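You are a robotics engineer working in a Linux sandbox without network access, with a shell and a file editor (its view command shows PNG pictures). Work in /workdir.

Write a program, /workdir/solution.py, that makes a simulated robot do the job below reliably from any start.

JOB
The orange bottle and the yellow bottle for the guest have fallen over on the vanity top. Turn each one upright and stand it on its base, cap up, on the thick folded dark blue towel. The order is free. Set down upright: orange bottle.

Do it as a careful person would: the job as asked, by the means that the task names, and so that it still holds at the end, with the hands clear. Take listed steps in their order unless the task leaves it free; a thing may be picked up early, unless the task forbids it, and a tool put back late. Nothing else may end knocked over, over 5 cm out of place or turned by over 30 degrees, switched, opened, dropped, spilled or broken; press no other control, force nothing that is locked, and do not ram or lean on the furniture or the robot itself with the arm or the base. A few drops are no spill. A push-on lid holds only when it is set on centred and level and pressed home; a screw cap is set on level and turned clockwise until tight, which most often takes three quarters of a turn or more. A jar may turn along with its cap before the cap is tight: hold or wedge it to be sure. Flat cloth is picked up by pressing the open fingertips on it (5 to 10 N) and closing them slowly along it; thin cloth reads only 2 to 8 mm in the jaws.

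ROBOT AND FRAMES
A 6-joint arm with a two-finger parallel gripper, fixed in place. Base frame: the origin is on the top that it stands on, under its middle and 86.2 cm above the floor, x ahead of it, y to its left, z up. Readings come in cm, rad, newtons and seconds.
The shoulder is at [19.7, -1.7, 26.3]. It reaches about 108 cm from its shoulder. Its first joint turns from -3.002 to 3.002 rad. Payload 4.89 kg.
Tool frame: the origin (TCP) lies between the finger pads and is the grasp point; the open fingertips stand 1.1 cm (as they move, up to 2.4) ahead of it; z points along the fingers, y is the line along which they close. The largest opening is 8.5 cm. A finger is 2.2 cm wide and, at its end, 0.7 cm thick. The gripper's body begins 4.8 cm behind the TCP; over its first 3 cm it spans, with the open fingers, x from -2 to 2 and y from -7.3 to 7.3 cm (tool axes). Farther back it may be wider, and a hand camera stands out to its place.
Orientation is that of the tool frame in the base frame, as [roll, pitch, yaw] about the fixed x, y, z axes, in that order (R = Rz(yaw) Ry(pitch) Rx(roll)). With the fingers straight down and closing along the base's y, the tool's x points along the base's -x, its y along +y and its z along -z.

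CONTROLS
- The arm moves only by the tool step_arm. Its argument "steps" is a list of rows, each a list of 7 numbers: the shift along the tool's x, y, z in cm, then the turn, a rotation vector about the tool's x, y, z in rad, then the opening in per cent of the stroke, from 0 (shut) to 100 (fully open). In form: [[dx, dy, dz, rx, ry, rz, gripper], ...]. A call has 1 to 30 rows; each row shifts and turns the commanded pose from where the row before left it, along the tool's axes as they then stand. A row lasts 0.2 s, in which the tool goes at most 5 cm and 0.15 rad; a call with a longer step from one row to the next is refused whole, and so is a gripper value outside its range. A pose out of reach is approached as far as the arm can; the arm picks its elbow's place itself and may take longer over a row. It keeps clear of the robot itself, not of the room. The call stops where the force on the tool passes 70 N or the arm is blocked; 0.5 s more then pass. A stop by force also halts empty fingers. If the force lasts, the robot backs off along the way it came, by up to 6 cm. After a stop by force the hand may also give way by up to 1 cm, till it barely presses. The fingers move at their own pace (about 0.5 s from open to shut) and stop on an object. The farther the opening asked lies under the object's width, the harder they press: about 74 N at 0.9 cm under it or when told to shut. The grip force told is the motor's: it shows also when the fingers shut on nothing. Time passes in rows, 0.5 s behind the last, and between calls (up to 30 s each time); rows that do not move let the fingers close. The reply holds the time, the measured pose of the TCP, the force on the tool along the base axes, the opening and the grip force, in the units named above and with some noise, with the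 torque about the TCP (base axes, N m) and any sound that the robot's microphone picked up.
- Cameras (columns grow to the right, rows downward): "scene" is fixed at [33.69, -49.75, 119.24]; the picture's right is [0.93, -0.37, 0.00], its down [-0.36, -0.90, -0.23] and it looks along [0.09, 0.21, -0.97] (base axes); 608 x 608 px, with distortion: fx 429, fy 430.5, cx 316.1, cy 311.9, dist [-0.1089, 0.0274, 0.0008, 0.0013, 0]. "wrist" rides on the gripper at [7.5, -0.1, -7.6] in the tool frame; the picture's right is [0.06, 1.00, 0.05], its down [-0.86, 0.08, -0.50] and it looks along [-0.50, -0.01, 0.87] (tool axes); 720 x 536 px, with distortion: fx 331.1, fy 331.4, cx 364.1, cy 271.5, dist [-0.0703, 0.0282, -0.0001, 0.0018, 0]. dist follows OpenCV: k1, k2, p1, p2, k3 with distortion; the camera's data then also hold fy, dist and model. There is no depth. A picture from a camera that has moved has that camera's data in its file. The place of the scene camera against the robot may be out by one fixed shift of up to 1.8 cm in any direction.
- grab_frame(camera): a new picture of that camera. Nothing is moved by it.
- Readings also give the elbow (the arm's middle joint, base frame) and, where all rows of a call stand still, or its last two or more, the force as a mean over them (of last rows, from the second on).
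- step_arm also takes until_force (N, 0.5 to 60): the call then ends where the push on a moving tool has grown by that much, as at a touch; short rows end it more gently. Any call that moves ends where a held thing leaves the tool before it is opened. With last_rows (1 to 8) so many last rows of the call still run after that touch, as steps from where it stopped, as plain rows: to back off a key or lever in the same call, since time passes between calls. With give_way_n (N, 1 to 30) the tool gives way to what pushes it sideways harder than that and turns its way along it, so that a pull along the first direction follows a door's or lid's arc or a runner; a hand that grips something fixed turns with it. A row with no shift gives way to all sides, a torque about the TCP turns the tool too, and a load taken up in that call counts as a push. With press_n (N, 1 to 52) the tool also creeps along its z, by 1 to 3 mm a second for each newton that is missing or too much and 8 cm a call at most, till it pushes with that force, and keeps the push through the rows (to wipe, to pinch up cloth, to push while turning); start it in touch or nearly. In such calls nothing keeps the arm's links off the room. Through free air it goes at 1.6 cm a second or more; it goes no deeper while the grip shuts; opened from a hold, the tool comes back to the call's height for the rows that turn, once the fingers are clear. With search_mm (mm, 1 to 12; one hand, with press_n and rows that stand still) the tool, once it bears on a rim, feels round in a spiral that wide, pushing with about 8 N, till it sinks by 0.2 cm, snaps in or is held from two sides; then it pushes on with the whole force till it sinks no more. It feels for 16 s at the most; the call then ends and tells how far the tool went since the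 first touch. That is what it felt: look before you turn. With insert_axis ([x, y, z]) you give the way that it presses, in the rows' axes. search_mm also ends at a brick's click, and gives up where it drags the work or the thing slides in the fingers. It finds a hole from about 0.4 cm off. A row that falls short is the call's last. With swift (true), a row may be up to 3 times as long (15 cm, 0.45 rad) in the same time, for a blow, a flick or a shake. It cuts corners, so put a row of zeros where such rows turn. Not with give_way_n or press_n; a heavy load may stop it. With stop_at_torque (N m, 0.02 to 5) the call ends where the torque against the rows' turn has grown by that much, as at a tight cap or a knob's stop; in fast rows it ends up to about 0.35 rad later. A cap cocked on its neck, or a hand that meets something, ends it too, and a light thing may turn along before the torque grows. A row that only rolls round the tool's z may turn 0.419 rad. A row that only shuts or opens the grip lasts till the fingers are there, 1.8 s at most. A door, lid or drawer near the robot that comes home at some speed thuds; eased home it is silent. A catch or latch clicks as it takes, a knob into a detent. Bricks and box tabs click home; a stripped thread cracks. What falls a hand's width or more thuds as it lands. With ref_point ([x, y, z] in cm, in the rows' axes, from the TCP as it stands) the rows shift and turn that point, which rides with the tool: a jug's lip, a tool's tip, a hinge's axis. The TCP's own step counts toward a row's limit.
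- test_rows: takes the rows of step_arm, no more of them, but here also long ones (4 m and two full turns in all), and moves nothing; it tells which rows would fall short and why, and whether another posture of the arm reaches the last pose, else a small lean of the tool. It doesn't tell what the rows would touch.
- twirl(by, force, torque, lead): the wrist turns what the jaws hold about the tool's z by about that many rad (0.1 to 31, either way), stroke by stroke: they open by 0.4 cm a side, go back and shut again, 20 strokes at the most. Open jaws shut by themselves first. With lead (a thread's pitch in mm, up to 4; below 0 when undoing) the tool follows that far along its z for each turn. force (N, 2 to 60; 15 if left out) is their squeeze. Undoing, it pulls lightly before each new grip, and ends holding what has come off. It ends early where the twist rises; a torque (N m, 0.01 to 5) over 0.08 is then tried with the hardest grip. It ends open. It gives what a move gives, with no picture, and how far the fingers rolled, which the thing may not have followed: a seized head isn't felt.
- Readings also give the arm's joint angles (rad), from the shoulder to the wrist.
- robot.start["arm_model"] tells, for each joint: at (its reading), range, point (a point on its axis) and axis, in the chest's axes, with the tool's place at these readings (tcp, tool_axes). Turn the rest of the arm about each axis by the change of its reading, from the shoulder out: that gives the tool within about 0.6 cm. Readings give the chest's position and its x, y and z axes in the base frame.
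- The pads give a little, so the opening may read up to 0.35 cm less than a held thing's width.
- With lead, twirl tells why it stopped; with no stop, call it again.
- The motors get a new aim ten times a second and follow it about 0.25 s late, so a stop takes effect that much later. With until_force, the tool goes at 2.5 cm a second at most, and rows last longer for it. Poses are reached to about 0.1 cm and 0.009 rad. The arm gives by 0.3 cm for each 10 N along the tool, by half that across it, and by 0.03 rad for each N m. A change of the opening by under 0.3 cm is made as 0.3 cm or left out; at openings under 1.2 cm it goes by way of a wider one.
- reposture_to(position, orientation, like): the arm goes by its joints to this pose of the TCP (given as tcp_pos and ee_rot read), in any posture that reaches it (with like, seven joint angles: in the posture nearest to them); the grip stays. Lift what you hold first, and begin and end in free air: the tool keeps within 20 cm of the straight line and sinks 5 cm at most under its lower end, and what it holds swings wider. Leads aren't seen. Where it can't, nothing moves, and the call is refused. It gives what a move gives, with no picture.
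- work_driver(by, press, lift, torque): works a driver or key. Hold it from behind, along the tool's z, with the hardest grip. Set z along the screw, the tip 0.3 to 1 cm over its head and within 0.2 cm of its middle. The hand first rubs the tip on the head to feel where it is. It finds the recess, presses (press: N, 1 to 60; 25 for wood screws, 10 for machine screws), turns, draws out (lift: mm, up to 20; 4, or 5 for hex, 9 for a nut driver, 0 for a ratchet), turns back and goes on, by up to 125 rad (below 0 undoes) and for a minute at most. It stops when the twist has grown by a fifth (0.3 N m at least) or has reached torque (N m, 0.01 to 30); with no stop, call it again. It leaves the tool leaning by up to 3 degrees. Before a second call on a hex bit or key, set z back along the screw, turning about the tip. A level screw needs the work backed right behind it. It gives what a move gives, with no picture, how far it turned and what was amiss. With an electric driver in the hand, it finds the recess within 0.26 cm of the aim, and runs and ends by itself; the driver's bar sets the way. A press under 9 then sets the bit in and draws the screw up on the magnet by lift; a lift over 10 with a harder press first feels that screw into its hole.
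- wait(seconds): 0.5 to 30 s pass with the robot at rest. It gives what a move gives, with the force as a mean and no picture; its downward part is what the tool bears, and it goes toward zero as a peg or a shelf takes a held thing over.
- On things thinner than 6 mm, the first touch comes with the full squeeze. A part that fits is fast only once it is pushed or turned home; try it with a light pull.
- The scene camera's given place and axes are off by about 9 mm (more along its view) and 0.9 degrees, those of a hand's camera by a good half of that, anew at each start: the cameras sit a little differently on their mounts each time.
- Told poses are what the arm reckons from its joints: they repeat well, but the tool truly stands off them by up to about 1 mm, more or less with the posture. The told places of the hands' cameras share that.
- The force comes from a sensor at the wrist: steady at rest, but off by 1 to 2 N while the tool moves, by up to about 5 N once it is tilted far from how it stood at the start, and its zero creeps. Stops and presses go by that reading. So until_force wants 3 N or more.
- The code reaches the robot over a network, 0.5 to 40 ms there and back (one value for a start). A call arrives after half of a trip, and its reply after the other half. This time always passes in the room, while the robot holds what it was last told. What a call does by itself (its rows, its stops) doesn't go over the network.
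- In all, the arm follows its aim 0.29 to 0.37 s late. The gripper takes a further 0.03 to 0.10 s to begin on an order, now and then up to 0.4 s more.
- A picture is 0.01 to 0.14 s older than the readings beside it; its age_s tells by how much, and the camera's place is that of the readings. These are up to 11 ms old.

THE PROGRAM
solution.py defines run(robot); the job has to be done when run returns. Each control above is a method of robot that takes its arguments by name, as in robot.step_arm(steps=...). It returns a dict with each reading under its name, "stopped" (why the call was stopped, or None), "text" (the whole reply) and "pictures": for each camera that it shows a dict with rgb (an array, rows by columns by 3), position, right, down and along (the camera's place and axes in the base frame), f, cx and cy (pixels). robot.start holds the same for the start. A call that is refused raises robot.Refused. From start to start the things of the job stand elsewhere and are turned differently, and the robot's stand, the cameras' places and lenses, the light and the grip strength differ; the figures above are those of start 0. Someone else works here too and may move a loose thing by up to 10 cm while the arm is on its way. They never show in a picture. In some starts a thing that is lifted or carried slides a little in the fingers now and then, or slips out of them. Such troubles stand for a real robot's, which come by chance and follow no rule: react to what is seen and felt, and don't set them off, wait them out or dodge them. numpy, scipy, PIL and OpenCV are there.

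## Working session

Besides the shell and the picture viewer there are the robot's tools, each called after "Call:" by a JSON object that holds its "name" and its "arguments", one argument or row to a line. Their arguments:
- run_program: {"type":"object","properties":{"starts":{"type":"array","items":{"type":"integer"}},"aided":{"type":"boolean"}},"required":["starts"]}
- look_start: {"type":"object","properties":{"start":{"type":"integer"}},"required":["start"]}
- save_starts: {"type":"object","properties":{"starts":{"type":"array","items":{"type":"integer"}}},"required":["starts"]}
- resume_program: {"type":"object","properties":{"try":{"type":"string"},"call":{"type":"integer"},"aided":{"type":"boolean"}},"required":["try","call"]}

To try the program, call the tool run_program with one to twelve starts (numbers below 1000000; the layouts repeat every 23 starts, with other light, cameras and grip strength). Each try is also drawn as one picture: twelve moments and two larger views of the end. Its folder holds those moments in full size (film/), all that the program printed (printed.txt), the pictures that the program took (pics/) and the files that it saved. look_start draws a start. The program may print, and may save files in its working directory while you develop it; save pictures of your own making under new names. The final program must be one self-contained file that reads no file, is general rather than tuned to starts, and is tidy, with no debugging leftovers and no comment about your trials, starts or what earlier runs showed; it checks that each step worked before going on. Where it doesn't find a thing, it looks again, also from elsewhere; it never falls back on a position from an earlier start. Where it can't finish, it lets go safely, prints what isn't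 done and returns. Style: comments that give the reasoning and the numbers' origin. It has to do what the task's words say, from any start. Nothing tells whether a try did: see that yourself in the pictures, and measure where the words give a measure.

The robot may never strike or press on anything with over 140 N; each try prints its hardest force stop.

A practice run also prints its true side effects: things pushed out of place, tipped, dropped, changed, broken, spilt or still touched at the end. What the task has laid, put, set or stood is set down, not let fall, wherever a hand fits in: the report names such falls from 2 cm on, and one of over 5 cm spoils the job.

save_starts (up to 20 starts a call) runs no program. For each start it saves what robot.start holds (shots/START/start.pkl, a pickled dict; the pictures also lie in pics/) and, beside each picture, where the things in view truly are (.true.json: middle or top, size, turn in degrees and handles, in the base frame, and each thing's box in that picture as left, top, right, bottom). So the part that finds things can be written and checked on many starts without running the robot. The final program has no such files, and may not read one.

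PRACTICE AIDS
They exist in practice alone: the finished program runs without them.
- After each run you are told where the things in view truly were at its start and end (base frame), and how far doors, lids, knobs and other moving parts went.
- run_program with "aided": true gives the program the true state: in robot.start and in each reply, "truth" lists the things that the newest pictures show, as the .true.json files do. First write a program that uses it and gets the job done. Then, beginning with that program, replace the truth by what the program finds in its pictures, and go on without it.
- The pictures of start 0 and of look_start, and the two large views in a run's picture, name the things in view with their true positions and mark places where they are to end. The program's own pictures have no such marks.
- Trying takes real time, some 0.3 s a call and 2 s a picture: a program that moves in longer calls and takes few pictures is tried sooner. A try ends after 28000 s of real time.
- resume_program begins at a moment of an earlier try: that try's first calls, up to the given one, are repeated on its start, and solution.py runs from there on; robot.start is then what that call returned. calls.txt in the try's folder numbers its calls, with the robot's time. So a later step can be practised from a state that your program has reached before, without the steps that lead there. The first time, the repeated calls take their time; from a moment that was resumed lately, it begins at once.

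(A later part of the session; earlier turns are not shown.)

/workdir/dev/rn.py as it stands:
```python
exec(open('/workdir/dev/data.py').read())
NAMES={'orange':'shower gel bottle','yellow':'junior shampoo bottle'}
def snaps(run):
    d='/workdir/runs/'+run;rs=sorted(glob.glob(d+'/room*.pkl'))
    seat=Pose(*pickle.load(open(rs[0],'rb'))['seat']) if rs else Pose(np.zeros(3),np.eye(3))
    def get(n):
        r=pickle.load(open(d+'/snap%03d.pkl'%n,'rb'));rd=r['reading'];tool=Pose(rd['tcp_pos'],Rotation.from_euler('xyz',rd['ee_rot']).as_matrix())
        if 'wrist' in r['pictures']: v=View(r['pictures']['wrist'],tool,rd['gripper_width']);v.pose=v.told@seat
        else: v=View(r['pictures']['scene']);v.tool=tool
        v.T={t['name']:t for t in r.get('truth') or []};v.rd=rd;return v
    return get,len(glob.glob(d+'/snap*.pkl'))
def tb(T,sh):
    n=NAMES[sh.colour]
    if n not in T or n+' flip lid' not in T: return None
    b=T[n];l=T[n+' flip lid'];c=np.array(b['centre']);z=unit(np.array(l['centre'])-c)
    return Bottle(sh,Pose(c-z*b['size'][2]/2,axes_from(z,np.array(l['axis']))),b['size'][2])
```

```bash
cd /workdir && sed -n 1,400p runs/034_start6/log.txt | grep -v snap | cut -c1-200 | sed -n 22,85p; cat runs/034_start6/printed.txt | head
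```

```text
         y(108,19,18) lean 0.5 L 20.1 | err(-0.2,-0.1,0.3) truetilt 0 
         o(65,5,1) lean 90.8 L 17.9 | err(0.0,-0.0,0.1) truetilt 90
  33.8     test None | every row is in reach
  33.8 choose cost 0.25 tilt10.0 h0.420 s0.40 cam+1 w 6.41 uv [-20.3   -1.79] yaw 57.21
  49.9     #34 step_arm 14  [65.0, 4.78, 9.71] F [-0.1, 0.1, 1.0] w 8.53 0.20 q [-0.16  0.5   2.02  2.71  1.54 -0.15] s90 j0 
  50.9     #35 wait 0 {'seconds': 0.5} [64.99, 4.79, 9.71] F [-0.07, 0.08, 0.84] w 8.53 0.10 q [-0.16  0.5   2.02  2.71  1.54 -0.15] s90 j0 
  50.9 confirm o(65,5,2) lean 90.5 L 17.9 | err(-0.0,0.0,0.1) ax(0.4,-0.5) yaw-0 true90 L 18.2
  54.9     #37 step_arm 16 {'until_force': 7} [66.59, 4.62, 1.92] F [-0.1, -0.1, 0.4] w 8.53 0.20 q [-0.16  0.7   1.98  2.86  1.54 -0.14] s90 j0 
  56.0     #38 wait 0 {'seconds': 0.5} [66.59, 4.62, 1.93] F [-0.1, -0.03, 0.4] w 8.53 0.00 q [-0.16  0.7   1.98  2.86  1.54 -0.14] s90 j0 
  57.4     #39 step_arm 3  [66.62, 4.61, 1.99] F [-0.65, -0.03, 2.58] w 6.53 40.30 q [-0.16  0.7   1.98  2.87  1.54 -0.14] s90 j0 
  57.4 close_on 48 tilt10.6 h0.416 s0.43 cam+1 o(65,5,2) lean 90.5 L 17.9 | err(-0.0,0.0,0.2) ax(0.6,-0.5) yaw-2 true90 L 18.2
  59.5     #41 step_arm 7  [66.52, 4.64, 5.88] F [0.2, 0.0, -4.6] w 6.53 40.60 q [-0.16  0.61  1.98  2.77  1.54 -0.14] s90 j0 
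  60.5     #42 wait 0 {'seconds': 0.5} [66.52, 4.64, 5.86] F [-0.16, -0.01, -4.48] w 6.53 40.50 q [-0.16  0.61  1.98  2.77  1.54 -0.14] s90 j0 
  60.5 check_hold in_hand tilt10.6 h0.416 s0.43 cam+1 o(65,5,5) lean 90.1 L 17.9 | err(0.0,0.1,0.2) ax(0.0,-0.7) yaw-2 true89 L 18.2
  62.9     #44 step_arm 4 {'until_force': 15} [66.54, 4.52, 9.49] F [0.0, -0.1, -4.9] w 6.53 41.20 q [-0.16  0.53  1.96  2.64  1.54 -0.14] s88 j0 
  68.5     #45 step_arm 25  [65.4, -1.87, 15.95] F [-1.1, 0.8, -5.6] w 6.53 40.60 q [-0.4   1.16  0.74  0.53  1.24  0.07] s0 j0 
  69.5     #46 wait 0 {'seconds': 0.5} [65.41, -1.86, 15.97] F [-1.04, 0.92, -5.65] w 6.53 41.00 q [-0.4   1.16  0.74  0.53  1.24  0.07] s0 j0 
  69.5 check_hold in_hand tilt10.6 h0.416 s0.43 cam+1 o(65,-2,17) lean 0.1 L 17.9 | err(-0.0,0.1,0.2) ax(0.3,-0.5) yaw-2 true(-0.4,0.4) L 18.2
  72.2     #48 step_arm 6 {'until_force': 15} [62.52, 0.77, 13.32] F [-1.1, 0.7, -6.1] w 6.47 39.30 q [-0.38  1.09  0.96  0.68  1.22  0.07] s1 j0 
  73.3     #49 wait 0 {'seconds': 0.5} [62.51, 0.77, 13.34] F [-1.03, 0.62, -6.03] w 6.47 39.20 q [-0.38  1.09  0.96  0.68  1.22  0.07] s1 j0 
  73.3 check_hold in_hand tilt11.0 h0.406 s0.33 cam+1 o(62,1,15) lean 0.3 L 17.9 | err(0.0,0.1,0.1) ax(-0.0,-0.5) yaw-3 true(0.0,0.8) L 18.2
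  74.5     #51 wait 0 {'seconds': 0.5} [62.51, 0.77, 13.34] F [-1.05, 0.61, -6.06] w 6.47 39.60 q [-0.38  1.09  0.96  0.68  1.22  0.07] s1 j0 
  77.3     #52 step_arm 11 {'until_force': 7.880000000000001} [62.4, 0.8, 8.16] F [-1.6, 1.1, -5.9] w 6.47 39.30 q [-0.37  1.17  0.94  0.74  1.24  0.07] s1 j0 
  78.3     #53 wait 0 {'seconds': 0.5} [62.4, 0.8, 8.17] F [-1.41, 0.95, -5.73] w 6.47 39.90 q [-0.37  1.17  0.94  0.74  1.24  0.07] s1 j0 
  81.7     #54 step_arm 30 {'until_force': 7.880000000000001} [62.48, 0.81, 6.9] F [-1.4, 0.8, -6.0] w 6.47 39.60 q [-0.37  1.2   0.93  0.75  1.25  0.07] s1 j0 stopped in row 14: the force on the tool
  82.7     #55 wait 0 {'seconds': 0.5} [62.48, 0.81, 6.92] F [-1.35, 0.74, -6.01] w 6.47 39.50 q [-0.37  1.2   0.93  0.75  1.25  0.07] s1 j0 
  84.0     #56 step_arm 30 {'until_force': 7.880000000000001} [62.46, 0.82, 6.9] F [-1.3, 0.8, -5.8] w 6.47 39.40 q [-0.37  1.2   0.93  0.75  1.25  0.07] s1 j0 stopped in row 4: the force on the tool 
  85.0     #57 wait 0 {'seconds': 0.5} [62.46, 0.82, 6.91] F [-1.32, 0.71, -6.04] w 6.47 39.20 q [-0.37  1.2   0.93  0.75  1.25  0.07] s1 j0 
  86.3     #58 step_arm 30 {'until_force': 7.880000000000001} [62.44, 0.82, 6.9] F [-1.2, 0.7, -5.7] w 6.47 39.00 q [-0.37  1.2   0.93  0.75  1.25  0.07] s1 j0 stopped in row 4: the force on the tool 
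  87.3     #59 wait 0 {'seconds': 0.5} [62.44, 0.82, 6.91] F [-1.36, 0.66, -5.99] w 6.47 39.30 q [-0.37  1.2   0.93  0.75  1.25  0.07] s1 j0 
  87.3 !! stand_on_top Trouble('the bottle did not come down on the top')
  89.7     #60 step_arm 9 {'until_force': 15} [62.39, 0.87, 10.92] F [-1.3, 0.6, -6.5] w 6.47 39.80 q [-0.37  1.13  0.94  0.7   1.25  0.07] s1 j0 
  91.6     #61 step_arm 6  [65.48, -1.77, 15.76] F [-1.5, 1.0, -6.2] w 6.47 38.80 q [-0.39  1.18  0.72  0.53  1.26  0.06] s1 j0 
  92.7     #62 wait 0 {'seconds': 0.5} [65.48, -1.76, 15.75] F [-1.51, 1.07, -6.3] w 6.47 39.90 q [-0.39  1.18  0.72  0.53  1.26  0.06] s1 j0 
  92.7 check_hold in_hand tilt11.0 h0.406 s0.33 cam+1 o(65,-2,17) lean 0.2 L 17.9 | err(-0.0,0.1,0.1) ax(0.4,-0.2) yaw-3 true(-0.4,0.4) L 18.2
  95.4     #64 step_arm 6 {'until_force': 15} [62.42, 0.85, 13.2] F [-1.1, 0.8, -6.0] w 6.47 39.50 q [-0.37  1.1   0.95  0.68  1.24  0.07] s0 j0 
  96.4     #65 wait 0 {'seconds': 0.5} [62.42, 0.84, 13.2] F [-1.15, 0.7, -6.08] w 6.47 39.00 q [-0.37  1.1   0.95  0.68  1.24  0.07] s0 j0 
  96.4 check_hold in_hand tilt11.0 h0.406 s0.33 cam+1 o(62,1,15) lean 0.3 L 17.9 | err(0.1,0.2,0.2) ax(-0.2,-0.5) yaw-3 true(0.4,0.4) L 18.2
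  97.6     #67 wait 0 {'seconds': 0.5} [62.42, 0.84, 13.2] F [-1.14, 0.71, -6.03] w 6.47 39.20 q [-0.37  1.1   0.95  0.68  1.24  0.07] s0 j0 
 100.5     #68 step_arm 11 {'until_force': 7.880000000000001} [62.4, 0.83, 8.1] F [-1.4, 0.7, -5.8] w 6.47 39.50 q [-0.37  1.17  0.94  0.75  1.25  0.07] s0 j0 
 101.5     #69 wait 0 {'seconds': 0.5} [62.4, 0.84, 8.11] F [-1.27, 0.64, -5.75] w 6.47 39.50 q [-0.37  1.17  0.95  0.75  1.25  0.07] s0 j0 
 104.8     #70 step_arm 30 {'until_force': 7.880000000000001} [62.4, 0.82, 6.9] F [-1.2, 0.8, -5.3] w 6.47 39.00 q [-0.37  1.19  0.94  0.77  1.25  0.07] s0 j0 stopped in row 14: the force on the tool 
 105.8     #71 wait 0 {'seconds': 0.5} [62.39, 0.84, 6.91] F [-1.43, 0.93, -5.69] w 6.47 39.20 q [-0.37  1.19  0.93  0.76  1.25  0.07] s0 j0 
 107.1     #72 step_arm 30 {'until_force': 7.880000000000001} [62.47, 0.82, 6.88] F [-1.2, 1.1, -5.6] w 6.47 39.40 q [-0.37  1.19  0.93  0.76  1.25  0.07] s0 j0 stopped in row 4: the force on the tool
 108.1     #73 wait 0 {'seconds': 0.5} [62.46, 0.82, 6.89] F [-1.28, 0.89, -5.82] w 6.47 39.60 q [-0.37  1.19  0.93  0.76  1.25  0.07] s0 j0 
 109.4     #74 step_arm 30 {'until_force': 7.880000000000001} [62.45, 0.82, 6.88] F [-1.3, 0.9, -5.5] w 6.47 39.50 q [-0.37  1.19  0.93  0.76  1.25  0.07] s0 j0 stopped in row 4: the force on the tool
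 110.4     #75 wait 0 {'seconds': 0.5} [62.45, 0.82, 6.89] F [-1.26, 0.87, -5.8] w 6.47 39.40 q [-0.37  1.19  0.93  0.76  1.25  0.07] s0 j0 
 116.4     #76 step_arm 25  [65.27, 4.08, 15.89] F [1.2, -0.2, -1.2] w 0.00 32.60 q [ 0.09  1.16  0.76  0.58  2.23 -0.14] s82 j0 stopped in row 25: the held thing left the tool; the commanded pose is 
 117.4     #77 wait 0 {'seconds': 0.5} [65.27, 4.07, 15.93] F [1.31, -0.12, -1.34] w 0.00 32.40 q [ 0.09  1.16  0.76  0.58  2.23 -0.14] s90 j0 
 117.4 put_down DONE
 119.2     #78 step_arm 3  [65.27, 4.08, 15.93] F [1.3, -0.09, -1.35] w 8.53 0.00 q [ 0.09  1.16  0.76  0.58  2.23 -0.14] s90 j0 
 122.8     #79 step_arm 14 {'until_force': 15} [69.53, 8.13, 17.02] F [0.5, -0.4, -1.3] w 8.53 0.10 q [ 0.13  1.41  0.21  0.28  2.18 -0.13] s90 j0 
 123.9     #80 step_arm 2 {'until_force': 15} [69.73, 8.54, 17.64] F [0.8, -0.8, -1.8] w 8.53 0.00 q [ 0.14  1.39  0.23  0.3   2.19 -0.12] s90 j0 
 127.2     #81 step_arm 13  [59.65, 18.04, 39.95] F [1.3, -0.4, -0.7] w 8.53 0.10 q [0.36 0.25 1.52 1.64 2.27 0.03] s90 j0 
 128.2     #82 wait 0 {'seconds': 0.5} [59.66, 18.05, 39.94] F [1.24, -0.3, -0.37] w 8.53 0.10 q [0.36 0.26 1.52 1.64 2.27 0.03] s90 j0 
 130.7     #84 step_arm 9  [73.57, 11.01, 40.4] F [0.2, 0.1, -1.2] w 8.53 0.10 q [ 0.09  0.83  0.47  0.85  1.94 -0.04] s90 j0 
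 131.7     #85 wait 0 {'seconds': 0.5} [73.56, 11.03, 40.39] F [0.3, 0.0, -1.09] w 8.53 0.00 q [ 0.09  0.83  0.47  0.85  1.94 -0.04] s90 j0 
 134.1     #87 step_arm 8  [74.14, -3.28, 39.7] F [-0.5, 0.0, -1.3] w 8.53 0.00 q [-0.26  0.83  0.47  0.81  1.54 -0.28] s90 j0 
 135.1     #88 wait 0 {'seconds': 0.5} [74.13, -3.28, 39.71] F [-0.59, 0.29, -1.16] w 8.53 0.00 q [-0.26  0.83  0.47  0.82  1.55 -0.28] s90 j0 
 137.6     #90 step_arm 9  [60.91, -12.98, 38.51] F [-0.6, 0.9, -0.3] w 8.53 0.00 q [-0.66  0.25  1.45  1.35  1.14 -0.56] s90 j0 
 138.7     #91 wait 0 {'seconds': 0.5} [60.93, -12.96, 38.49] F [-0.47, 0.88, -0.36] w 8.53 0.10 q [-0.66  0.25  1.45  1.35  1.14 -0.56] s90 j0 
 138.7 look_round (3s) table -0.62 towel (41.8,2.6,4.9)(23.0,17.1) [41.8, 2.5, 1.9] 
         y(108,19,18) lean 0.5 L 20.1 | err(-0.2,-0.1,0.3) truetilt 0 
         o(64,-7,1) lean 90.9 L 18.0 | err(-0.1,-0.0,0.1) ax(0.5,-0.9) yaw-0 true90 L 18.2
Not done: the orange bottle was not seen to stand on the towel (the orange bottle slid in the fingers and was put back).
```

```bash
cd /workdir && grep -E "#(54|56|58) " runs/034_start6/log.txt | cut -c130-600; grep -v snap runs/034_start6/log.txt | awk '$1>=336 && $1<=470' | cut -c1-190 | grep -vE "wait 0" | head -70
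```

```text
 0.93  0.75  1.25  0.07] s1 j0 stopped in row 14: the force on the tool changed by as much as was asked; the commanded pose now lies on the row's line, as far along as the tool got
 0.93  0.75  1.25  0.07] s1 j0 stopped in row 4: the force on the tool changed by as much as was asked; the commanded pose now lies on the row's line, as far along as the tool got
 0.93  0.75  1.25  0.07] s1 j0 stopped in row 4: the force on the tool changed by as much as was asked; the commanded pose now lies on the row's line, as far along as the tool got
 336.4 look_round table -0.62 towel (41.7,2.7,4.9)(23.8,17.9) [41.7, 2.5, 1.6] 
 336.4 stand_first (4s) DONE
 336.4     test None | every row is in reach
 336.4 choose cost 0.06 tilt10.0 h0.670 s-0.80 cam+1 w 4.12 uv [-3.31  0.11] yaw 175.95
 343.7     #223 step_arm 22  [67.86, -7.26, 12.47] F [-1.2, 0.7, -0.3] w 8.53 0.20 q [-0.58  1.12  0.94  0.69  0.94  0.13] s0 j6 
 344.8 confirm o(65,-1,8) lean 0.2 L 18.3 | err(-0.0,-0.1,-0.1) ax(0.1,-0.2) yaw-0 true(0.0,0.0) L 18.2
 348.8     #226 step_arm 16 {'until_force': 7} [65.19, 0.23, 11.28] F [-0.8, 0.5, -0.7] w 8.53 0.20 q [-0.51  1.02  1.2   0.87  0.87  0.14] s0 j6 
 351.4     #228 step_arm 3  [65.2, 0.21, 11.29] F [-0.82, 0.35, -0.5] w 4.25 40.20 q [-0.51  1.02  1.2   0.87  0.87  0.14] s0 j6 
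 351.4 close_on 24 tilt9.7 h0.665 s-0.86 cam+1 o(65,-1,8) lean 0.1 L 18.3 | err(-0.0,-0.0,-0.1) ax(-0.0,0.1) yaw0 true(0.0,0.0) L 18.2
 354.2     #230 step_arm 7  [65.16, 0.18, 15.2] F [-1.2, 1.0, -5.4] w 3.85 40.40 q [-0.51  0.96  1.2   0.81  0.87  0.15] s0 j6 
 355.2 check_hold in_hand tilt9.7 h0.856 s-0.80 cam+1 o(65,-1,9) lean 0.3 L 18.3 | err(-0.0,-0.0,-0.3) ax(-0.2,0.2) yaw0 true(0.0,0.0) L 18.2
 358.4     #234 step_arm 30 {'until_force': 7.8} [65.22, 0.21, 14.84] F [-1.3, 0.9, -5.0] w 3.80 39.50 q [-0.51  0.96  1.2   0.82  0.87  0.15] s4 j6 stopped in row 7: the force on the tool c
 360.7     #236 step_arm 30 {'until_force': 7.8} [65.22, 0.21, 14.84] F [-1.3, 0.5, -4.8] w 3.80 39.60 q [-0.51  0.96  1.2   0.82  0.87  0.15] s4 j6 stopped in row 4: the force on the tool c
 363.0     #238 step_arm 30 {'until_force': 7.8} [65.23, 0.21, 14.84] F [-1.1, 0.6, -5.4] w 3.80 40.10 q [-0.51  0.96  1.2   0.82  0.87  0.15] s4 j6 stopped in row 4: the force on the tool c
 365.4     #240 step_arm 3  [65.23, 0.2, 14.86] F [-1.29, 0.77, -1.71] w 4.33 0.10 q [-0.51  0.96  1.2   0.82  0.87  0.15] s0 j6 
 366.9     #241 step_arm 3  [65.23, 0.2, 14.86] F [-1.29, 0.8, -0.94] w 5.33 0.10 q [-0.51  0.96  1.2   0.82  0.87  0.15] s0 j6 
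 368.3     #242 step_arm 3  [65.23, 0.2, 14.86] F [-1.3, 0.78, -0.94] w 8.53 0.10 q [-0.51  0.96  1.2   0.82  0.87  0.15] s0 j6 
 368.3 !! stand_second Trouble('the orange bottle slid in the fingers and was put back')
 369.5     #243 step_arm 3  [65.23, 0.2, 14.86] F [-1.25, 0.81, -0.94] w 8.53 0.10 q [-0.51  0.96  1.2   0.82  0.87  0.15] s0 j6 
 373.4     #244 step_arm 9 {'until_force': 15} [67.89, -7.21, 16.23] F [-0.9, 1.0, -1.1] w 8.53 0.10 q [-0.58  1.07  0.94  0.65  0.94  0.13] s0 j6 
 376.8     #245 step_arm 14  [60.12, -17.09, 30.76] F [-0.4, 0.1, -0.4] w 8.53 0.10 q [-0.73  0.29  1.6   1.55  1.14 -0.55] s0 j6 
 380.4     #248 step_arm 9  [75.08, -8.3, 34.0] F [-0.4, -0.9, -0.9] w 8.53 0.10 q [-0.31  0.87  0.55  0.91  1.57 -0.26] s0 j6 
 383.8     #251 step_arm 8  [75.94, 7.96, 34.82] F [0.9, -1.1, -0.7] w 8.53 0.00 q [ 0.06  0.92  0.46  0.88  1.97 -0.01] s0 j6 
 387.6     #254 step_arm 10  [60.98, 13.92, 32.28] F [1.8, -0.6, 0.3] w 8.53 0.00 q [0.28 0.3  1.65 1.83 2.26 0.02] s0 j6 
 388.6 look_round table -0.62 towel (41.7,2.7,4.9)(23.8,17.9) [41.7, 2.5, 1.6] 
 388.6 recover DONE
 388.6     test None | every row is in reach
 388.6 choose cost 0.06 tilt10.0 h0.670 s-0.80 cam+1 w 4.14 uv [-3.33  0.11] yaw 175.95
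 395.9     #258 step_arm 23  [68.58, -8.7, 12.91] F [-1.2, 0.9, -0.3] w 8.53 0.00 q [-0.59  1.15  0.87  0.67  0.95  0.12] s0 j6 
 396.9 confirm o(66,-2,8) lean 0.2 L 18.3 | err(-0.1,-0.1,-0.1) ax(0.0,-0.2) yaw0 true(0.0,0.0) L 18.2
 401.2     #261 step_arm 17 {'until_force': 7} [65.79, -1.26, 11.32] F [-1.1, 0.0, -0.4] w 8.53 0.00 q [-0.52  1.04  1.14  0.83  0.9   0.14] s0 j6 
 404.4     #263 step_arm 3  [65.8, -1.26, 11.33] F [-0.78, 0.34, -0.2] w 4.25 40.50 q [-0.52  1.04  1.13  0.83  0.9   0.14] s0 j6 
 404.4 close_on 25 tilt10.0 h0.666 s-0.77 cam+1 o(66,-2,8) lean 0.3 L 18.3 | err(-0.0,-0.0,-0.1) ax(0.0,0.3) yaw-0 true(0.0,0.0) L 18.2
 407.2     #265 step_arm 7  [65.77, -1.2, 15.34] F [-1.2, 0.7, -5.3] w 4.05 40.70 q [-0.52  0.99  1.13  0.76  0.9   0.13] s1 j6 
 408.2 check_hold in_hand tilt10.0 h0.805 s-0.69 cam+1 o(66,-2,10) lean 0.5 L 18.3 | err(-0.1,-0.0,-0.3) ax(0.1,0.4) yaw-1 true(0.3,-0.8) L 18.2
 413.2     #269 step_arm 30 {'until_force': 7.89} [65.8, -1.2, 13.71] F [-1.4, 0.9, -4.7] w 4.05 40.60 q [-0.52  1.01  1.14  0.8   0.9   0.14] s1 j6 stopped in row 17: the force on the tool 
 415.6     #271 step_arm 28 {'until_force': 7.89} [65.79, -1.27, 13.71] F [-1.5, 1.0, -4.9] w 4.05 41.00 q [-0.52  1.01  1.14  0.8   0.9   0.14] s1 j6 stopped in row 4: the force on the tool
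 417.9     #273 step_arm 28 {'until_force': 7.89} [65.8, -1.25, 13.7] F [-1.4, 0.9, -4.8] w 4.05 40.20 q [-0.52  1.01  1.14  0.8   0.9   0.14] s1 j6 stopped in row 4: the force on the tool c
 420.3     #275 step_arm 3  [65.81, -1.25, 13.72] F [-1.38, 0.92, -1.26] w 4.55 0.00 q [-0.52  1.01  1.14  0.8   0.9   0.14] s0 j6 
 421.8     #276 step_arm 3  [65.81, -1.25, 13.71] F [-1.39, 0.93, -0.59] w 5.55 0.20 q [-0.52  1.01  1.14  0.8   0.9   0.14] s0 j6 
 423.2     #277 step_arm 3  [65.81, -1.25, 13.71] F [-1.42, 0.95, -0.6] w 8.53 0.00 q [-0.52  1.01  1.14  0.8   0.9   0.14] s0 j6 
 423.2 !! stand_second Trouble('the orange bottle slid in the fingers and was put back')
 424.4     #278 step_arm 3  [65.81, -1.25, 13.71] F [-1.45, 0.98, -0.59] w 8.53 0.10 q [-0.52  1.01  1.14  0.8   0.9   0.14] s0 j6 
 428.3     #279 step_arm 9 {'until_force': 15} [68.62, -8.61, 15.05] F [-1.6, 1.3, -1.1] w 8.53 0.00 q [-0.58  1.13  0.85  0.62  0.96  0.12] s0 j6 
 431.7     #280 step_arm 14  [60.22, -18.38, 30.76] F [-0.6, 0.7, -0.3] w 8.53 0.10 q [-0.75  0.3   1.58  1.55  1.14 -0.55] s0 j6 
 435.3     #283 step_arm 9  [75.37, -9.54, 34.09] F [-0.6, -0.6, -0.5] w 8.53 0.10 q [-0.33  0.87  0.53  0.92  1.57 -0.26] s0 j6 
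 438.8     #286 step_arm 8  [76.52, 6.65, 34.83] F [0.7, -0.8, -0.9] w 8.53 0.00 q [ 0.04  0.94  0.43  0.86  1.98 -0.01] s0 j6 
 442.5     #289 step_arm 10  [61.98, 12.71, 32.21] F [1.4, -1.0, 0.6] w 8.53 0.10 q [0.26 0.32 1.63 1.82 2.26 0.04] s0 j6 
 443.5 look_round table -0.62 towel (41.7,2.7,4.9)(23.8,17.9) [41.7, 2.5, 1.6] 
 443.5 recover DONE
 443.5     test None | every row is in reach
 443.5 choose cost 0.06 tilt10.0 h0.670 s-0.80 cam+1 w 4.14 uv [-3.33  0.11] yaw 175.95
 450.9     #293 step_arm 23  [68.75, -8.6, 12.82] F [-1.1, 1.2, -0.1] w 8.53 0.10 q [-0.58  1.16  0.85  0.65  0.96  0.12] s0 j6 
 451.9 confirm o(66,-2,8) lean 0.1 L 18.3 | err(-0.0,-0.0,-0.1) ax(-0.2,-0.7) yaw0 true(0.2,0.6) L 18.2
 456.2     #296 step_arm 17 {'until_force': 7} [65.91, -1.14, 11.33] F [-1.2, 0.4, -0.4] w 8.53 0.10 q [-0.52  1.04  1.14  0.84  0.89  0.14] s0 j6 
 458.8     #298 step_arm 3  [65.93, -1.15, 11.34] F [-1.21, 0.79, -0.5] w 4.25 40.80 q [-0.52  1.04  1.14  0.83  0.89  0.14] s0 j6 
 458.8 close_on 26 tilt9.8 h0.668 s-0.79 cam+1 o(66,-2,8) lean 0.2 L 18.3 | err(-0.0,0.0,-0.1) ax(-0.0,0.2) yaw0 true(0.0,0.0) L 18.2
 461.0     #300 step_arm 7  [65.88, -1.19, 15.31] F [-1.4, 0.8, -5.8] w 4.25 40.70 q [-0.52  0.99  1.13  0.77  0.9   0.14] s1 j6 
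 462.0 check_hold in_hand tilt9.8 h0.668 s-0.79 cam+1 o(66,-2,12) lean 0.2 L 18.3 | err(0.0,-0.0,-0.2) ax(-0.1,-0.2) yaw0 true(0.0,0.0) L 18.2
 464.1     #303 step_arm 15  [57.51, 0.08, 24.43] F [-0.9, 0.4, -1.7] w 0.00 25.00 q [-0.42  0.85  1.14  0.6   1.25  0.06] s89 j6 stopped in row 8: the held thing left the tool; the commande
 465.2 !! stand_second Trouble('the orange bottle has slipped out of the fingers')
 467.0     #305 step_arm 3  [57.52, 0.09, 24.42] F [-0.74, 0.46, -1.72] w 8.53 0.10 q [-0.42  0.85  1.14  0.6   1.25  0.06] s89 j6 
```

```bash
cd /workdir && python dev/ew.py 034_start0 034_start7 034_start11 034_start13 034_start1 034_start8 034_start9 | cut -c1-330
```

```text
== 034_start0 
 38.2 0.05 tilt10.0 h0.420 s0.00 cam+1 w 3.69 uv [-25.45 -8.33]  91 !!73.8 'the orange bottle slid in the fingers and was put back') LOOK recover OK 
 93.8 0.05 tilt10.0 h0.420 s0.00 cam+1 w 3.72 uv [-25.13 -8.12]  90 [#75s w3.8 O1] (0.6,0.2) (0.4,0.8) stand_on_top OK 
 138.4 1.55 tilt30.0 h0.670 s-0.40 cam+1 w 4.25 uv [-1.53 -2.99]  (-0.2,0.8) [#108s w4.3 Y10] [#109s w4.3 Y5] (0.0,5.2) (0.1,5.2) (-0.5,4.5) LOOK stand_first OK 
 227.4 0.06 tilt10.0 h0.670 s-0.80 cam+1 w 3.85 uv [-5.1 2.34]  (0.0,0.0) (-0.6,-0.0) (0.0,0.0) [#168s w3.6 O5 Y2] (-5.1,-0.2) [#173s w4.5 O2 Y5] [#174s w4.5 Y1] LOOK stand_second OK
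== 034_start7 
 39.0 0.28 tilt20.0 h0.420 s0.40 cam+1 w 5.84 uv [-17.83 -14.57]  !!55.6 'the orange bottle is not where it was') LOOK recover OK 
 76.3 0.36 tilt20.0 h0.420 s0.80 cam+1 w 5.89 uv [-19.61 -10.64]  LEFT !!93.7 'the orange bottle has slipped out of the fingers') LOOK recover OK 
 115.5 0.35 tilt20.0 h0.420 s0.80 cam+1 w 5.90 uv [-16.47 -6.51]  LEFT !!132.6 'the orange bottle has slipped out of the fingers') LOOK recover OK 
 153.9 0.32 tilt20.0 h0.420 s0.80 cam+1 w 5.90 uv [-16.67 -6.52]  89 LEFT !!178.0 'the orange bottle has slipped out of the fingers') LOOK recover OK 
 199.2 0.27 tilt10.0 h0.420 s0.80 cam+1 w 5.89 uv [-16.37 -0.5 ]  90 LEFT !!224.2 'the orange bottle has slipped out of the fingers') LOOK recover OK 
 245.5 0.93 tilt20.0 h0.420 s0.80 cam+1 w 5.89 uv [-16.94 -6.53]  95 [#167s w5.9 O0] (-0.1,0.6) (-0.1,0.6) [#174s w5.9 O3] !!289.7 'the bottle did not come down on the top') (-0.4,-2.7) (-0.3,-3.3) [#198s w0.0 O89] LEFT put_down OK LOOK recover OK 
 339.2 1.16 tilt10.0 h0.420 s0.40 cam+1 w 5.89 uv [-16.11 -12.5 ]  89 [#227s w6.1 O8] [#228s w6.1 O5] (5.4,-0.2) (5.3,0.5) [#241s w6.0 O2] !!388.7 'the bottle did not come down on the top') (2.6,0.6) (2.6,0.7) [#259s w0.0 O90] LEFT put_down OK LOOK recover OK 
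 437.5 0.60 tilt30.0 h0.420 s0.80 cam-1 w 5.88 uv [-16.87 -2.52]  95 LEFT !!460.2 'the orange bottle has slipped out of the fingers') LOOK recover OK 
 482.1 0.19 tilt40.0 h0.420 s0.80 cam+1 w 5.91 uv [-16.93 -2.52]  90 [#313s w5.9 O2] (-0.5,-1.8) LEFT !!511.4 'the hand ended 1.3 cm short of its goal (stopped in row 4: the hel (0.6,0.3) (0.5,1.8) (0.7,-0.0) put_down OK LOOK recover OK 
 571.4 1.52 tilt25.0 h0.670 s-0.40 cam+1 w 4.14 uv [0.54 2.55]  (-0.5,0.3) [#375s w4.1 Y30] [#376s w4.0 Y17] (-15.7,-4.3) (-15.2,-5.2) (-15.4,-5.3) !!615.5 'the bottle did not come down on the towel') (-15.4,-0.7) (-15.4,-0.2) [#402s w4.1 Y57] [#403s w0.0 Y90] LEFT put_down OK LOOK recover OK 
 673.0 1.35 tilt40.0 h0.420 s0.80 cam-1 w 7.12 uv [-27. -24.36]  90 [#430s w7.3 Y6] (5.3,0.6) (5.8,1.2) !!716.3 'the bottle did not come down on the top') (5.8,1.2) (5.2,1.1) [#461s w7.2 Y3] (2.8,0.9) (3.4,-0.8) (2.9,-0.3) (3.4,-0.9) [#499s w7.7 Y0] put_down OK LOOK recover OK 
 823.9 0.20 tilt15.0 h0.670 s-0.80 cam+1 w 4.10 uv [0.54 2.54]  (0.1,0.6) [#527s w4.0 Y5] (-1.8,-4.7) (-1.8,-4.7) (-1.1,-4.7) LOOK stand_first OK 
 906.1 0.08 tilt10.0 h0.670 s-0.80 cam+1 w 3.77 uv [ 2.2 -2.15]  (-0.1,0.6) LEFT !!925.2 'the orange bottle has slipped out of the fingers') LOOK recover OK 
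 947.0 0.06 tilt10.0 h0.670 s-0.80 cam+1 w 3.78 uv [ 2.21 -2.13]  (-0.1,-12.5) [#606s w0.0 O90] LEFT !!970.4 'the orange bottle has slipped out of the fingers') LOOK recover OK 
 991.6 0.19 tilt25.0 h0.420 s0.80 cam+1 w 5.91 uv [ 8. -17.72]  85 [#633s w5.9 O41] [#634s w5.9 O1] (0.8,-6.2) (0.9,-6.2) !!1040.1 'the bottle did not come down on the top') (0.3,-4.7) (0.5,-5.2) (-0.0,-5.4) (0.5,-5.2) [#680s w6.1 O12] (-0.9,6.3) [#683s w6.1 O1] (-0.3,-5.3) put_down OK LOOK recover OK 
 1138.4 0.06 tilt10.0 h0.670 s-0.80 cam+1 w 3.77 uv [ 2.19 -2.29]  (-0.0,-5.2) (-0.0,-5.0) (-0.0,-5.6) (-2.9,-5.6) [#744s w4.2 Y2] LOOK stand_second OK
== 034_start11 
 34.1 0.12 tilt10.0 h0.420 s0.00 cam+1 w 6.96 uv [-20.5 8. ]  90 [#45s w7.1 O0] (0.0,0.0) (-0.1,0.5) !!89.8 'the bottle did not come down on the top') (-0.2,0.5) (-0.2,0.5) (0.0,0.0) (0.2,0.5) (0.3,0.4) (0.0,0.0) put_down OK LOOK recover OK 
 189.3 0.82 tilt20.0 h0.670 s0.00 cam-1 w 4.93 uv [ 3.75 -0.63]  (0.0,0.0) [#141s w4.8 Y3] (-0.0,-4.5) (0.1,-5.1) (0.1,-5.1) [#168s w5.3 Y7] LOOK stand_first OK 
 287.2 0.10 tilt10.0 h0.670 s-0.40 cam+1 w 4.49 uv [-3.95 -0.56]  (0.0,0.0) (-0.1,0.5) (-0.1,0.5) (0.5,0.1) [#224s w5.0 O3 Y11] [#225s w5.0 Y8] LOOK stand_second OK
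== 034_start13 
 38.1 0.78 tilt10.0 h0.420 s0.40 cam+1 w 3.93 uv [20.25 2.5 ]  90 !!72.5 'the orange bottle slid in the fingers and was put back') LOOK recover OK 
 93.1 0.76 tilt10.0 h0.420 s0.80 cam+1 w 3.97 uv [20.98 6.5 ]  90 LEFT !!111.8 'the orange bottle has slipped out of the fingers') LOOK recover OK 
 132.1 0.83 tilt10.0 h0.420 s0.40 cam+1 w 3.95 uv [25.92 3.5 ]  90 [#102s w4.0 O1] (-0.1,1.2) !!158.4 "the hand ended 5.1 cm short of its goal (stopped in row 2: the for (0.5,0.6) (-0.1,1.2) (-1.8,-0.0) put_down OK LOOK recover OK 
 206.9 0.82 tilt20.0 h0.670 s0.00 cam-1 w 4.53 uv [-3.54 0.15]  (-0.0,0.5) (2.0,-0.5) [#159s w4.5 Y8] (7.3,0.1) (8.9,0.4) !!244.9 'the bottle did not come down on the towel') [#167s w1.0 Y46] LEFT [#169s w0.0 Y71] LEFT [#170w w0.0 Y97] put_down OK LOOK recover OK 
 285.1 3.03 tilt10.0 h0.760 s0.00 cam+1 w 7.31 uv [ 1.5 16.5]  72 !!320.8 'the yellow bottle slid in the fingers and was put back') LOOK recover OK 
 343.4 2.63 tilt10.0 h0.760 s0.00 cam+1 w 7.31 uv [ 4. 16.75]  71 [#228s w7.8 Y77] [#229s w7.8 Y22] 32 [#233s w7.8 Y17] (1.8,-26.2) !!386.9 'the bottle did not come down on the top') (1.7,-25.9) (1.7,-26.2) (1.5,-25.4) [#264s w7.8 Y0] (1.2,-10.7) put_down OK LOOK recover OK 
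 449.1 0.20 tilt10.0 h0.720 s-0.40 cam+1 w 4.28 uv [-3.52 0.28]  (0.6,-10.4) [#301s w4.5 Y5] (0.4,-15.3) (0.5,-15.1) (0.0,-15.7) LOOK stand_first OK 
 529.7 0.24 tilt20.0 h0.670 s-0.80 cam+1 w 4.17 uv [2.98 0.23]  (0.5,-0.2) (0.0,0.0) (0.6,-0.0) [#360s w4.3 Y8] (0.0,0.0) [#368s w4.7 O4] LOOK None stand_second OK
== 034_start1 
 35.7 0.03 tilt10.0 h0.420 s0.40 cam+1 w 3.92 uv [ -4.74 -27.37]  89 [#44s w4.1 O2] (-2.1,-0.6) (-1.3,-0.2) !!86.6 'the bottle did not come down on the top') (-1.5,-0.8) (-2.1,-0.6) (3.0,0.2) (0.6,-0.1) (0.0,0.0) (0.4,0.4) put_down OK LOOK recover OK 
 183.3 1.35 tilt30.0 h0.670 s-0.40 cam+1 w 4.53 uv [3.48 0.64]  (0.0,0.0) [#146s w4.5 Y14] [#147s w4.5 Y6] (-1.0,6.0) (-1.5,5.6) (-1.0,5.2) LOOK stand_first OK 
 270.4 0.06 tilt10.0 h0.670 s-0.80 cam+1 w 4.14 uv [-3.58 -0.12]  (0.4,0.5) (0.0,0.0) (-0.4,0.4) (0.0,0.0) LOOK stand_second OK
== 034_start8 
 33.9 0.95 tilt40.0 h0.480 s0.40 cam+1 w 6.60 uv [20.19 -9.46]  LEFT !!57.5 'the orange bottle has slipped out of the fingers') LOOK recover OK 
 78.2 1.00 tilt40.0 h0.480 s0.40 cam+1 w 6.64 uv [17.87 8.69]  89 [#69s w6.7 O9] [#70s w6.7 O1] (0.0,0.0) (0.2,-0.8) !!123.9 'the bottle did not come down on the top') (0.8,0.2) (-0.3,-0.5) (0.6,-0.2) (0.2,2.5) [#117s w6.5 O4] (0.2,4.3) (0.2,4.3) [#140s w8.1 O1] put_down OK LOOK recover OK 
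 228.1 1.06 tilt20.0 h0.720 s-0.40 cam-1 w 4.37 uv [-3.29 1.3 ]  (-0.5,-0.0) [#167s w4.7 Y5] (0.0,-5.3) (0.1,-5.4) (0.0,-4.8) LOOK stand_first OK 
 323.6 0.06 tilt10.0 h0.670 s-0.80 cam+1 w 4.15 uv [ 4.47 -1.15]  (0.2,0.6) (0.0,0.0) (0.6,0.5) [#239s w4.2 Y10] (0.6,0.5) [#245s w4.7 O4] LOOK stand_second OK
== 034_start9 
 34.5 0.03 tilt10.0 h0.420 s0.40 cam+1 w 4.02 uv [-23.73 -15.44]  !!52.4 'the orange bottle is not where it was') LOOK recover OK 
 73.2 0.38 tilt30.0 h0.420 s0.40 cam+1 w 6.62 uv [-19.68 -7.35]  89 [#62s w6.7 O66] [#63s w6.7 O0] (0.3,0.5) (0.3,0.5) !!117.8 'the bottle did not come down on the top') [#78s w1.8 O24] LEFT [#79s w0.0 O73] put_down OK LOOK recover OK 
 145.2 2.51 tilt30.0 h0.600 s1.60 cam+1 w 7.10 uv [-20.35 -10.69]  74 [#108s w7.0 O0] (0.4,0.4) (0.0,0.0) !!188.1 'the bottle did not come down on the top') (0.4,0.4) [#127s w7.0 O5] (-0.3,5.8) (0.3,5.2) (-0.7,5.8) LEFT [#167s w5.7 O1] put_down OK LOOK recover OK 
 272.2 0.82 tilt20.0 h0.670 s0.00 cam-1 w 4.63 uv [ 3.56 -0.58]  (-0.1,1.0) [#196s w4.5 Y4] [#197s w4.5 Y7] (-4.2,-5.6) (-3.5,-5.0) (-3.5,-5.0) LOOK stand_first OK 
 368.9 0.20 tilt15.0 h0.670 s-0.80 cam+1 w 4.24 uv [-3.47 0.46]  (0.0,0.0) (0.0,0.0) (-0.2,0.5) (-0.2,0.5) [#271s w4.7 Y10] [#272s w4.7 Y6] LOOK stand_second OK
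```

```bash
cd /workdir && cat dev/held.py && grep -v snap runs/034_start7/log.txt | awk '$1>=88 && $1<=226' | grep -E "w [0-7]\.|close_on|check_hold|!!" | sed -E 's/q \[[^]]*\]//' | cut -c1-170 | head -50
```

```text
exec(open('/workdir/dev/rn.py').read())
import re
def episodes(runs):
    "for each grip: run, shape, snap at close, list of (snap, kind) at traces"
    out=[]
    for run in runs:
        last=None;cur=None
        for l in open('/workdir/runs/%s/log.txt'%run):
            m=re.search(r'snap (\d+) wrist',l)
            if m: last=int(m[1])
            elif ' close_on ' in l and '!!' not in l:
                cur=dict(run=run,shape=ORANGE if re.search(r' o\(',l) else YELLOW,first=last,later=[],L=float(re.search(r' L (\S+)',l)[1]),hd=re.search(r'tilt\S+ h\S+ s\S+ cam\S+',l)[0]);out.append(cur)
            elif (' follow_trace ' in l or ' in_hand ' in l) and cur and '!!' not in l: cur['later'].append(last)
    return out
RUNS=sorted(r.split('/')[-1] for r in glob.glob('/workdir/runs/0[23][0-9]_*') if r.split('/')[-1][:3] in('029','030','032') or r.split('/')[-1][:3]>'032')
if __name__=='__main__' and len(sys.argv)>1 and sys.argv[1]=='list':
    for e in episodes(RUNS): print(e['run'],e['shape'].colour[0],e['hd'],e['first'],e['later'])
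  90.9     #58 step_arm 3  [35.65, -40.14, 2.82] F [0.28, 0.04, 3.74] w 5.92 43.40  s90 j0 
  90.9 close_on 89 tilt20.4 h0.417 s0.84 cam+1 o(35,-39,2) lean 90.3 L 16.5 | err(-0.0,0.1,0.2) ax(-0.0,-0.9) yaw-2 true89 L 16.7
  92.7     #60 step_arm 7  [35.64, -40.09, 6.6] F [0.3, -0.1, 0.7] w 0.67 0.00  s90 j0 stopped in row 7: the held thing left the tool; the commanded pose is now the measu
  93.7     #61 wait 0 {'seconds': 0.5} [35.64, -40.09, 6.6] F [0.48, 0.07, 0.54] w 0.00 34.90  s90 j0 
  93.7 !! stand_on_top Trouble('the orange bottle has slipped out of the fingers')
 115.5 choose cost 0.35 tilt20.0 h0.420 s0.80 cam+1 w 5.90 uv [-16.47  -6.51] yaw 135.29
 129.5     #82 step_arm 3  [35.84, -39.88, 2.9] F [-0.3, 0.33, 3.78] w 5.95 43.40  s90 j0 
 129.5 close_on 87 tilt20.1 h0.424 s0.94 cam+1 o(35,-39,2) lean 90.2 L 16.5 | err(-0.1,0.1,0.2) ax(0.4,-0.8) yaw2 true89 L 16.7
 131.6     #84 step_arm 7  [35.8, -40.05, 6.51] F [0.6, 0.2, 0.8] w 0.00 32.60  s90 j0 stopped in row 7: the held thing left the tool; the commanded pose is now the measu
 132.6     #85 wait 0 {'seconds': 0.5} [35.8, -40.05, 6.51] F [0.38, -0.02, 0.97] w 0.00 32.30  s90 j0 
 132.6 !! stand_on_top Trouble('the orange bottle has slipped out of the fingers')
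 153.9 choose cost 0.32 tilt20.0 h0.420 s0.80 cam+1 w 5.90 uv [-16.67  -6.52] yaw 135.29
 168.9     #106 step_arm 3  [35.82, -40.27, 2.87] F [-0.05, 0.15, 4.03] w 5.95 43.00  s90 j0 
 168.9 close_on 88 tilt20.2 h0.420 s0.90 cam+1 o(35,-39,2) lean 90.2 L 16.5 | err(0.0,0.1,0.2) ax(-0.3,-0.9) yaw-2 true89 L 16.7
 171.9     #108 step_arm 7  [35.81, -40.3, 6.69] F [-0.1, -0.4, -2.8] w 5.95 43.40  s90 j0 
 172.9     #109 wait 0 {'seconds': 0.5} [35.82, -40.3, 6.69] F [0.01, -0.62, -2.73] w 5.95 43.50  s90 j0 
 172.9 check_hold in_hand tilt20.2 h0.420 s0.90 cam+1 o(35,-39,6) lean 89.7 L 16.5 | err(-0.0,-0.0,0.2) ax(0.1,-0.3) yaw-2 true89 L 16.7
 177.0     #111 step_arm 24  [36.29, -36.39, 13.11] F [0.8, 0.8, -1.6] w 0.00 35.80  s90 j0 stopped in row 17: the held thing left the tool; the commanded pose is now the
 178.0     #112 wait 0 {'seconds': 0.5} [36.29, -36.37, 13.06] F [0.87, 1.14, -1.46] w 0.00 36.00  s90 j0 
 178.0 !! stand_on_top Trouble('the orange bottle has slipped out of the fingers')
 199.2 choose cost 0.27 tilt10.0 h0.420 s0.80 cam+1 w 5.89 uv [-16.37  -0.5 ] yaw 51.29
 213.2     #133 step_arm 3  [32.88, -38.23, 2.81] F [-0.29, -0.27, 0.75] w 5.95 43.30  s90 j0 
 213.2 close_on 73 tilt10.0 h0.420 s0.85 cam+1 o(32,-37,2) lean 90.3 L 16.5 | err(-0.1,0.1,0.1) ax(0.3,-0.9) yaw2 true89 L 16.7
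 215.4     #135 step_arm 7  [32.86, -38.31, 6.74] F [0.5, -0.4, -3.3] w 5.95 43.70  s90 j0 
 216.4     #136 wait 0 {'seconds': 0.5} [32.87, -38.32, 6.73] F [0.55, -0.14, -3.28] w 5.95 42.80  s90 j0 
 216.4 check_hold in_hand tilt10.0 h0.420 s0.85 cam+1 o(32,-37,6) lean 90.3 L 16.5 | err(-0.1,-0.0,0.1) ax(0.3,-0.3) yaw2 true90 L 16.7
 218.5     #138 step_arm 5 {'until_force': 15} [32.66, -38.43, 9.16] F [0.3, 0.0, -3.5] w 5.95 43.10  s87 j0 
 223.2     #139 step_arm 24  [27.62, -41.8, 18.45] F [2.5, -0.2, -1.3] w 0.00 32.40  s90 j0 stopped in row 21: the held thing left the tool; the commanded pose is now the
 224.2     #140 wait 0 {'seconds': 0.5} [27.64, -41.81, 18.43] F [2.28, 0.08, -1.27] w 0.00 31.80  s90 j0 
 224.2 !! stand_on_top Trouble('the orange bottle has slipped out of the fingers')
```

```bash
cd /workdir && f(){ grep -v snap runs/$1/log.txt | awk -v a=$2 -v b=$3 '$1>=a && $1<=b' | sed -E 's/q \[[^]]*\]//; s/\{.seconds.: 0.5\}//' | cut -c1-185; }; f 034_start13 222 250; echo; f 034_start7 590 616; echo; f 034_start13 153 159
```

```text
 222.8     #150 step_arm 3  [98.13, 25.2, 21.65] F [2.21, 0.71, -2.09] w 4.51 42.50  s0 j0 
 222.8 close_on 25 tilt19.8 h0.675 s0.06 cam-1 y(98,25,18) lean 0.3 L 20.0 | err(-0.1,-0.0,0.3) ax(-0.0,0.3) yaw1 true(0.0,0.0) L 20.5
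 225.7     #152 step_arm 7  [98.31, 25.13, 25.63] F [3.3, 0.7, -7.0] w 4.31 42.30  s0 j0 
 226.8     #153 wait 0  [98.31, 25.13, 25.64] F [3.33, 0.85, -6.85] w 4.31 41.50  s0 j0 
 226.8 check_hold in_hand tilt19.8 h0.675 s0.06 cam-1 y(98,25,22) lean 0.3 L 20.0 | err(-0.4,-0.0,3.7) ax(0.2,-0.3) yaw1 true(-0.0,0.5) L 20.5
 233.7     #155 step_arm 30  [57.02, -1.72, 33.62] F [4.2, 4.2, -5.1] w 4.51 39.30  s0 j2 
 235.8     #156 step_arm 7  [45.91, -8.91, 24.62] F [3.3, 4.7, -4.0] w 4.48 37.00  s0 j2 
 236.8     #157 wait 0  [45.9, -8.9, 24.62] F [3.32, 4.68, -4.43] w 4.48 36.90  s0 j2 
 236.8 check_hold in_hand tilt19.7 h0.643 s0.32 cam-1 y(46,-9,22) lean 4.9 L 20.0 | err(0.2,1.0,7.9) ax(-1.9,-4.4) yaw-0 true(2.0,-0.5) L 20.5
 239.3     #159 step_arm 4 {'until_force': 15} [45.58, -5.07, 23.92] F [3.2, 3.9, -5.0] w 4.45 35.70  s0 j8 
 240.3     #160 wait 0  [45.58, -5.07, 23.91] F [3.08, 4.07, -5.06] w 4.45 35.70  s0 j8 
 240.3 check_hold in_hand tilt19.7 h0.655 s0.28 cam-1 y(45,-5,21) lean 4.9 L 20.0 | err(1.2,1.1,7.6) ax(-7.4,-5.0) yaw-1 true(7.3,0.1) L 20.5
 241.5     #162 wait 0  [45.58, -5.07, 23.91] F [3.09, 4.15, -5.16] w 4.45 35.60  s0 j8 
 243.9     #163 step_arm 30 {'until_force': 12.5} [45.64, -4.89, 22.36] F [1.8, 5.0, 2.4] w 4.45 36.90  s0 j9 stopped in row 9: the force on the tool changed by as much as was asked; th
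 244.9     #164 wait 0  [45.64, -4.9, 22.36] F [1.88, 4.8, 2.46] w 4.45 36.40  s0 j9 
 244.9 check_hold in_hand tilt19.7 h0.655 s0.28 cam-1 y(45,-5,19) lean 5.1 L 20.0 | err(1.5,1.1,7.5) ax(-9.1,-5.4) yaw-2 true(8.9,0.4) L 20.5
 244.9 !! stand_first Trouble('the bottle did not come down on the towel')
 247.6     #166 step_arm 9 {'until_force': 15} [45.68, -4.89, 26.16] F [3.1, 5.0, -5.8] w 4.45 36.10  s0 j9 

 592.1     #372 step_arm 7  [78.46, -54.83, 23.96] F [1.1, 0.4, -4.0] w 4.42 43.10  s0 j0 
 593.1     #373 wait 0  [78.46, -54.82, 23.97] F [1.14, 0.53, -4.21] w 4.42 42.40  s0 j0 
 593.1 check_hold in_hand tilt24.9 h0.670 s-0.26 cam+1 y(78,-55,21) lean 0.3 L 18.5 | err(-0.2,0.0,-0.1) ax(0.6,-0.0) yaw11 true(-0.5,0.3) L 18.5
 600.1     #375 step_arm 30  [42.38, -47.63, 35.83] F [0.1, 0.2, -6.3] w 4.06 43.30  s0 j30 
 605.3     #376 step_arm 23  [15.07, -30.12, 24.18] F [0.8, -0.3, -6.9] w 4.03 41.50  s0 j17 
 606.4     #377 wait 0  [15.07, -30.09, 24.14] F [0.72, -0.31, -6.63] w 4.03 41.10  s0 j17 
 606.4 check_hold in_hand tilt25.7 h0.740 s-2.40 cam+1 y(15,-32,20) lean 4.4 L 18.5 | err(-2.5,-0.1,-0.3) ax(15.1,0.1) yaw0 true(-15.7,-4.3) L 18.5
 609.7     #379 step_arm 7 {'until_force': 15} [14.89, -23.9, 25.65] F [1.0, -0.8, -6.9] w 4.03 41.40  s0 j16 
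 610.7     #380 wait 0  [14.9, -23.9, 25.65] F [0.96, -0.97, -7.23] w 4.03 41.30  s0 j16 
 610.7 check_hold in_hand tilt25.7 h0.740 s-2.40 cam+1 y(15,-26,21) lean 5.0 L 18.5 | err(-2.5,-0.1,-0.3) ax(15.3,0.4) yaw1 true(-15.2,-5.2) L 18.5
 611.9     #382 wait 0  [14.9, -23.9, 25.65] F [0.94, -0.95, -7.21] w 4.03 41.20  s0 j16 
 614.4     #383 step_arm 30 {'until_force': 13.65} [15.01, -23.98, 22.9] F [0.9, -1.0, -1.7] w 4.03 41.70  s0 j16 stopped in row 10: the force on the tool changed by as much as was aske
 615.5     #384 wait 0  [15.01, -23.99, 22.89] F [0.68, -0.74, -1.08] w 4.03 41.50  s0 j17 
 615.5 check_hold in_hand tilt25.7 h0.740 s-2.40 cam+1 y(15,-26,18) lean 5.0 L 18.5 | err(-2.5,-0.1,-0.3) ax(15.2,0.5) yaw1 true(-15.4,-5.3) L 18.5
 615.5 !! stand_first Trouble('the bottle did not come down on the towel')

 156.0     #102 step_arm 30  [73.24, -4.65, 16.51] F [1.8, 6.2, 20.1] w 4.00 41.10  s1 j0  ('heard', 'thud')
 157.0     #103 wait 0  [73.24, -4.65, 16.51] F [1.48, 6.32, 19.81] w 4.00 40.10  s1 j0 
 157.0 check_hold in_hand tilt10.1 h0.415 s0.44 cam+1 o(73,-4,18) lean 0.2 L 18.1 | err(-1.2,0.2,9.7) ax(-0.1,-1.1) yaw2 true(-0.1,1.2) L 18.4
 158.4     #105 step_arm 6 {'until_force': 15} [73.36, -4.45, 16.36] F [2.9, 5.3, -5.7] w 4.00 40.10  s2 j0 stopped in row 2: the force on the tool changed by as much as was asked; the 
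 158.4 !! stand_on_top Trouble("the hand ended 5.1 cm short of its goal (stopped in row 2: the force on the tool changed by as much as was asked; the commanded pose now lies on the row'
```

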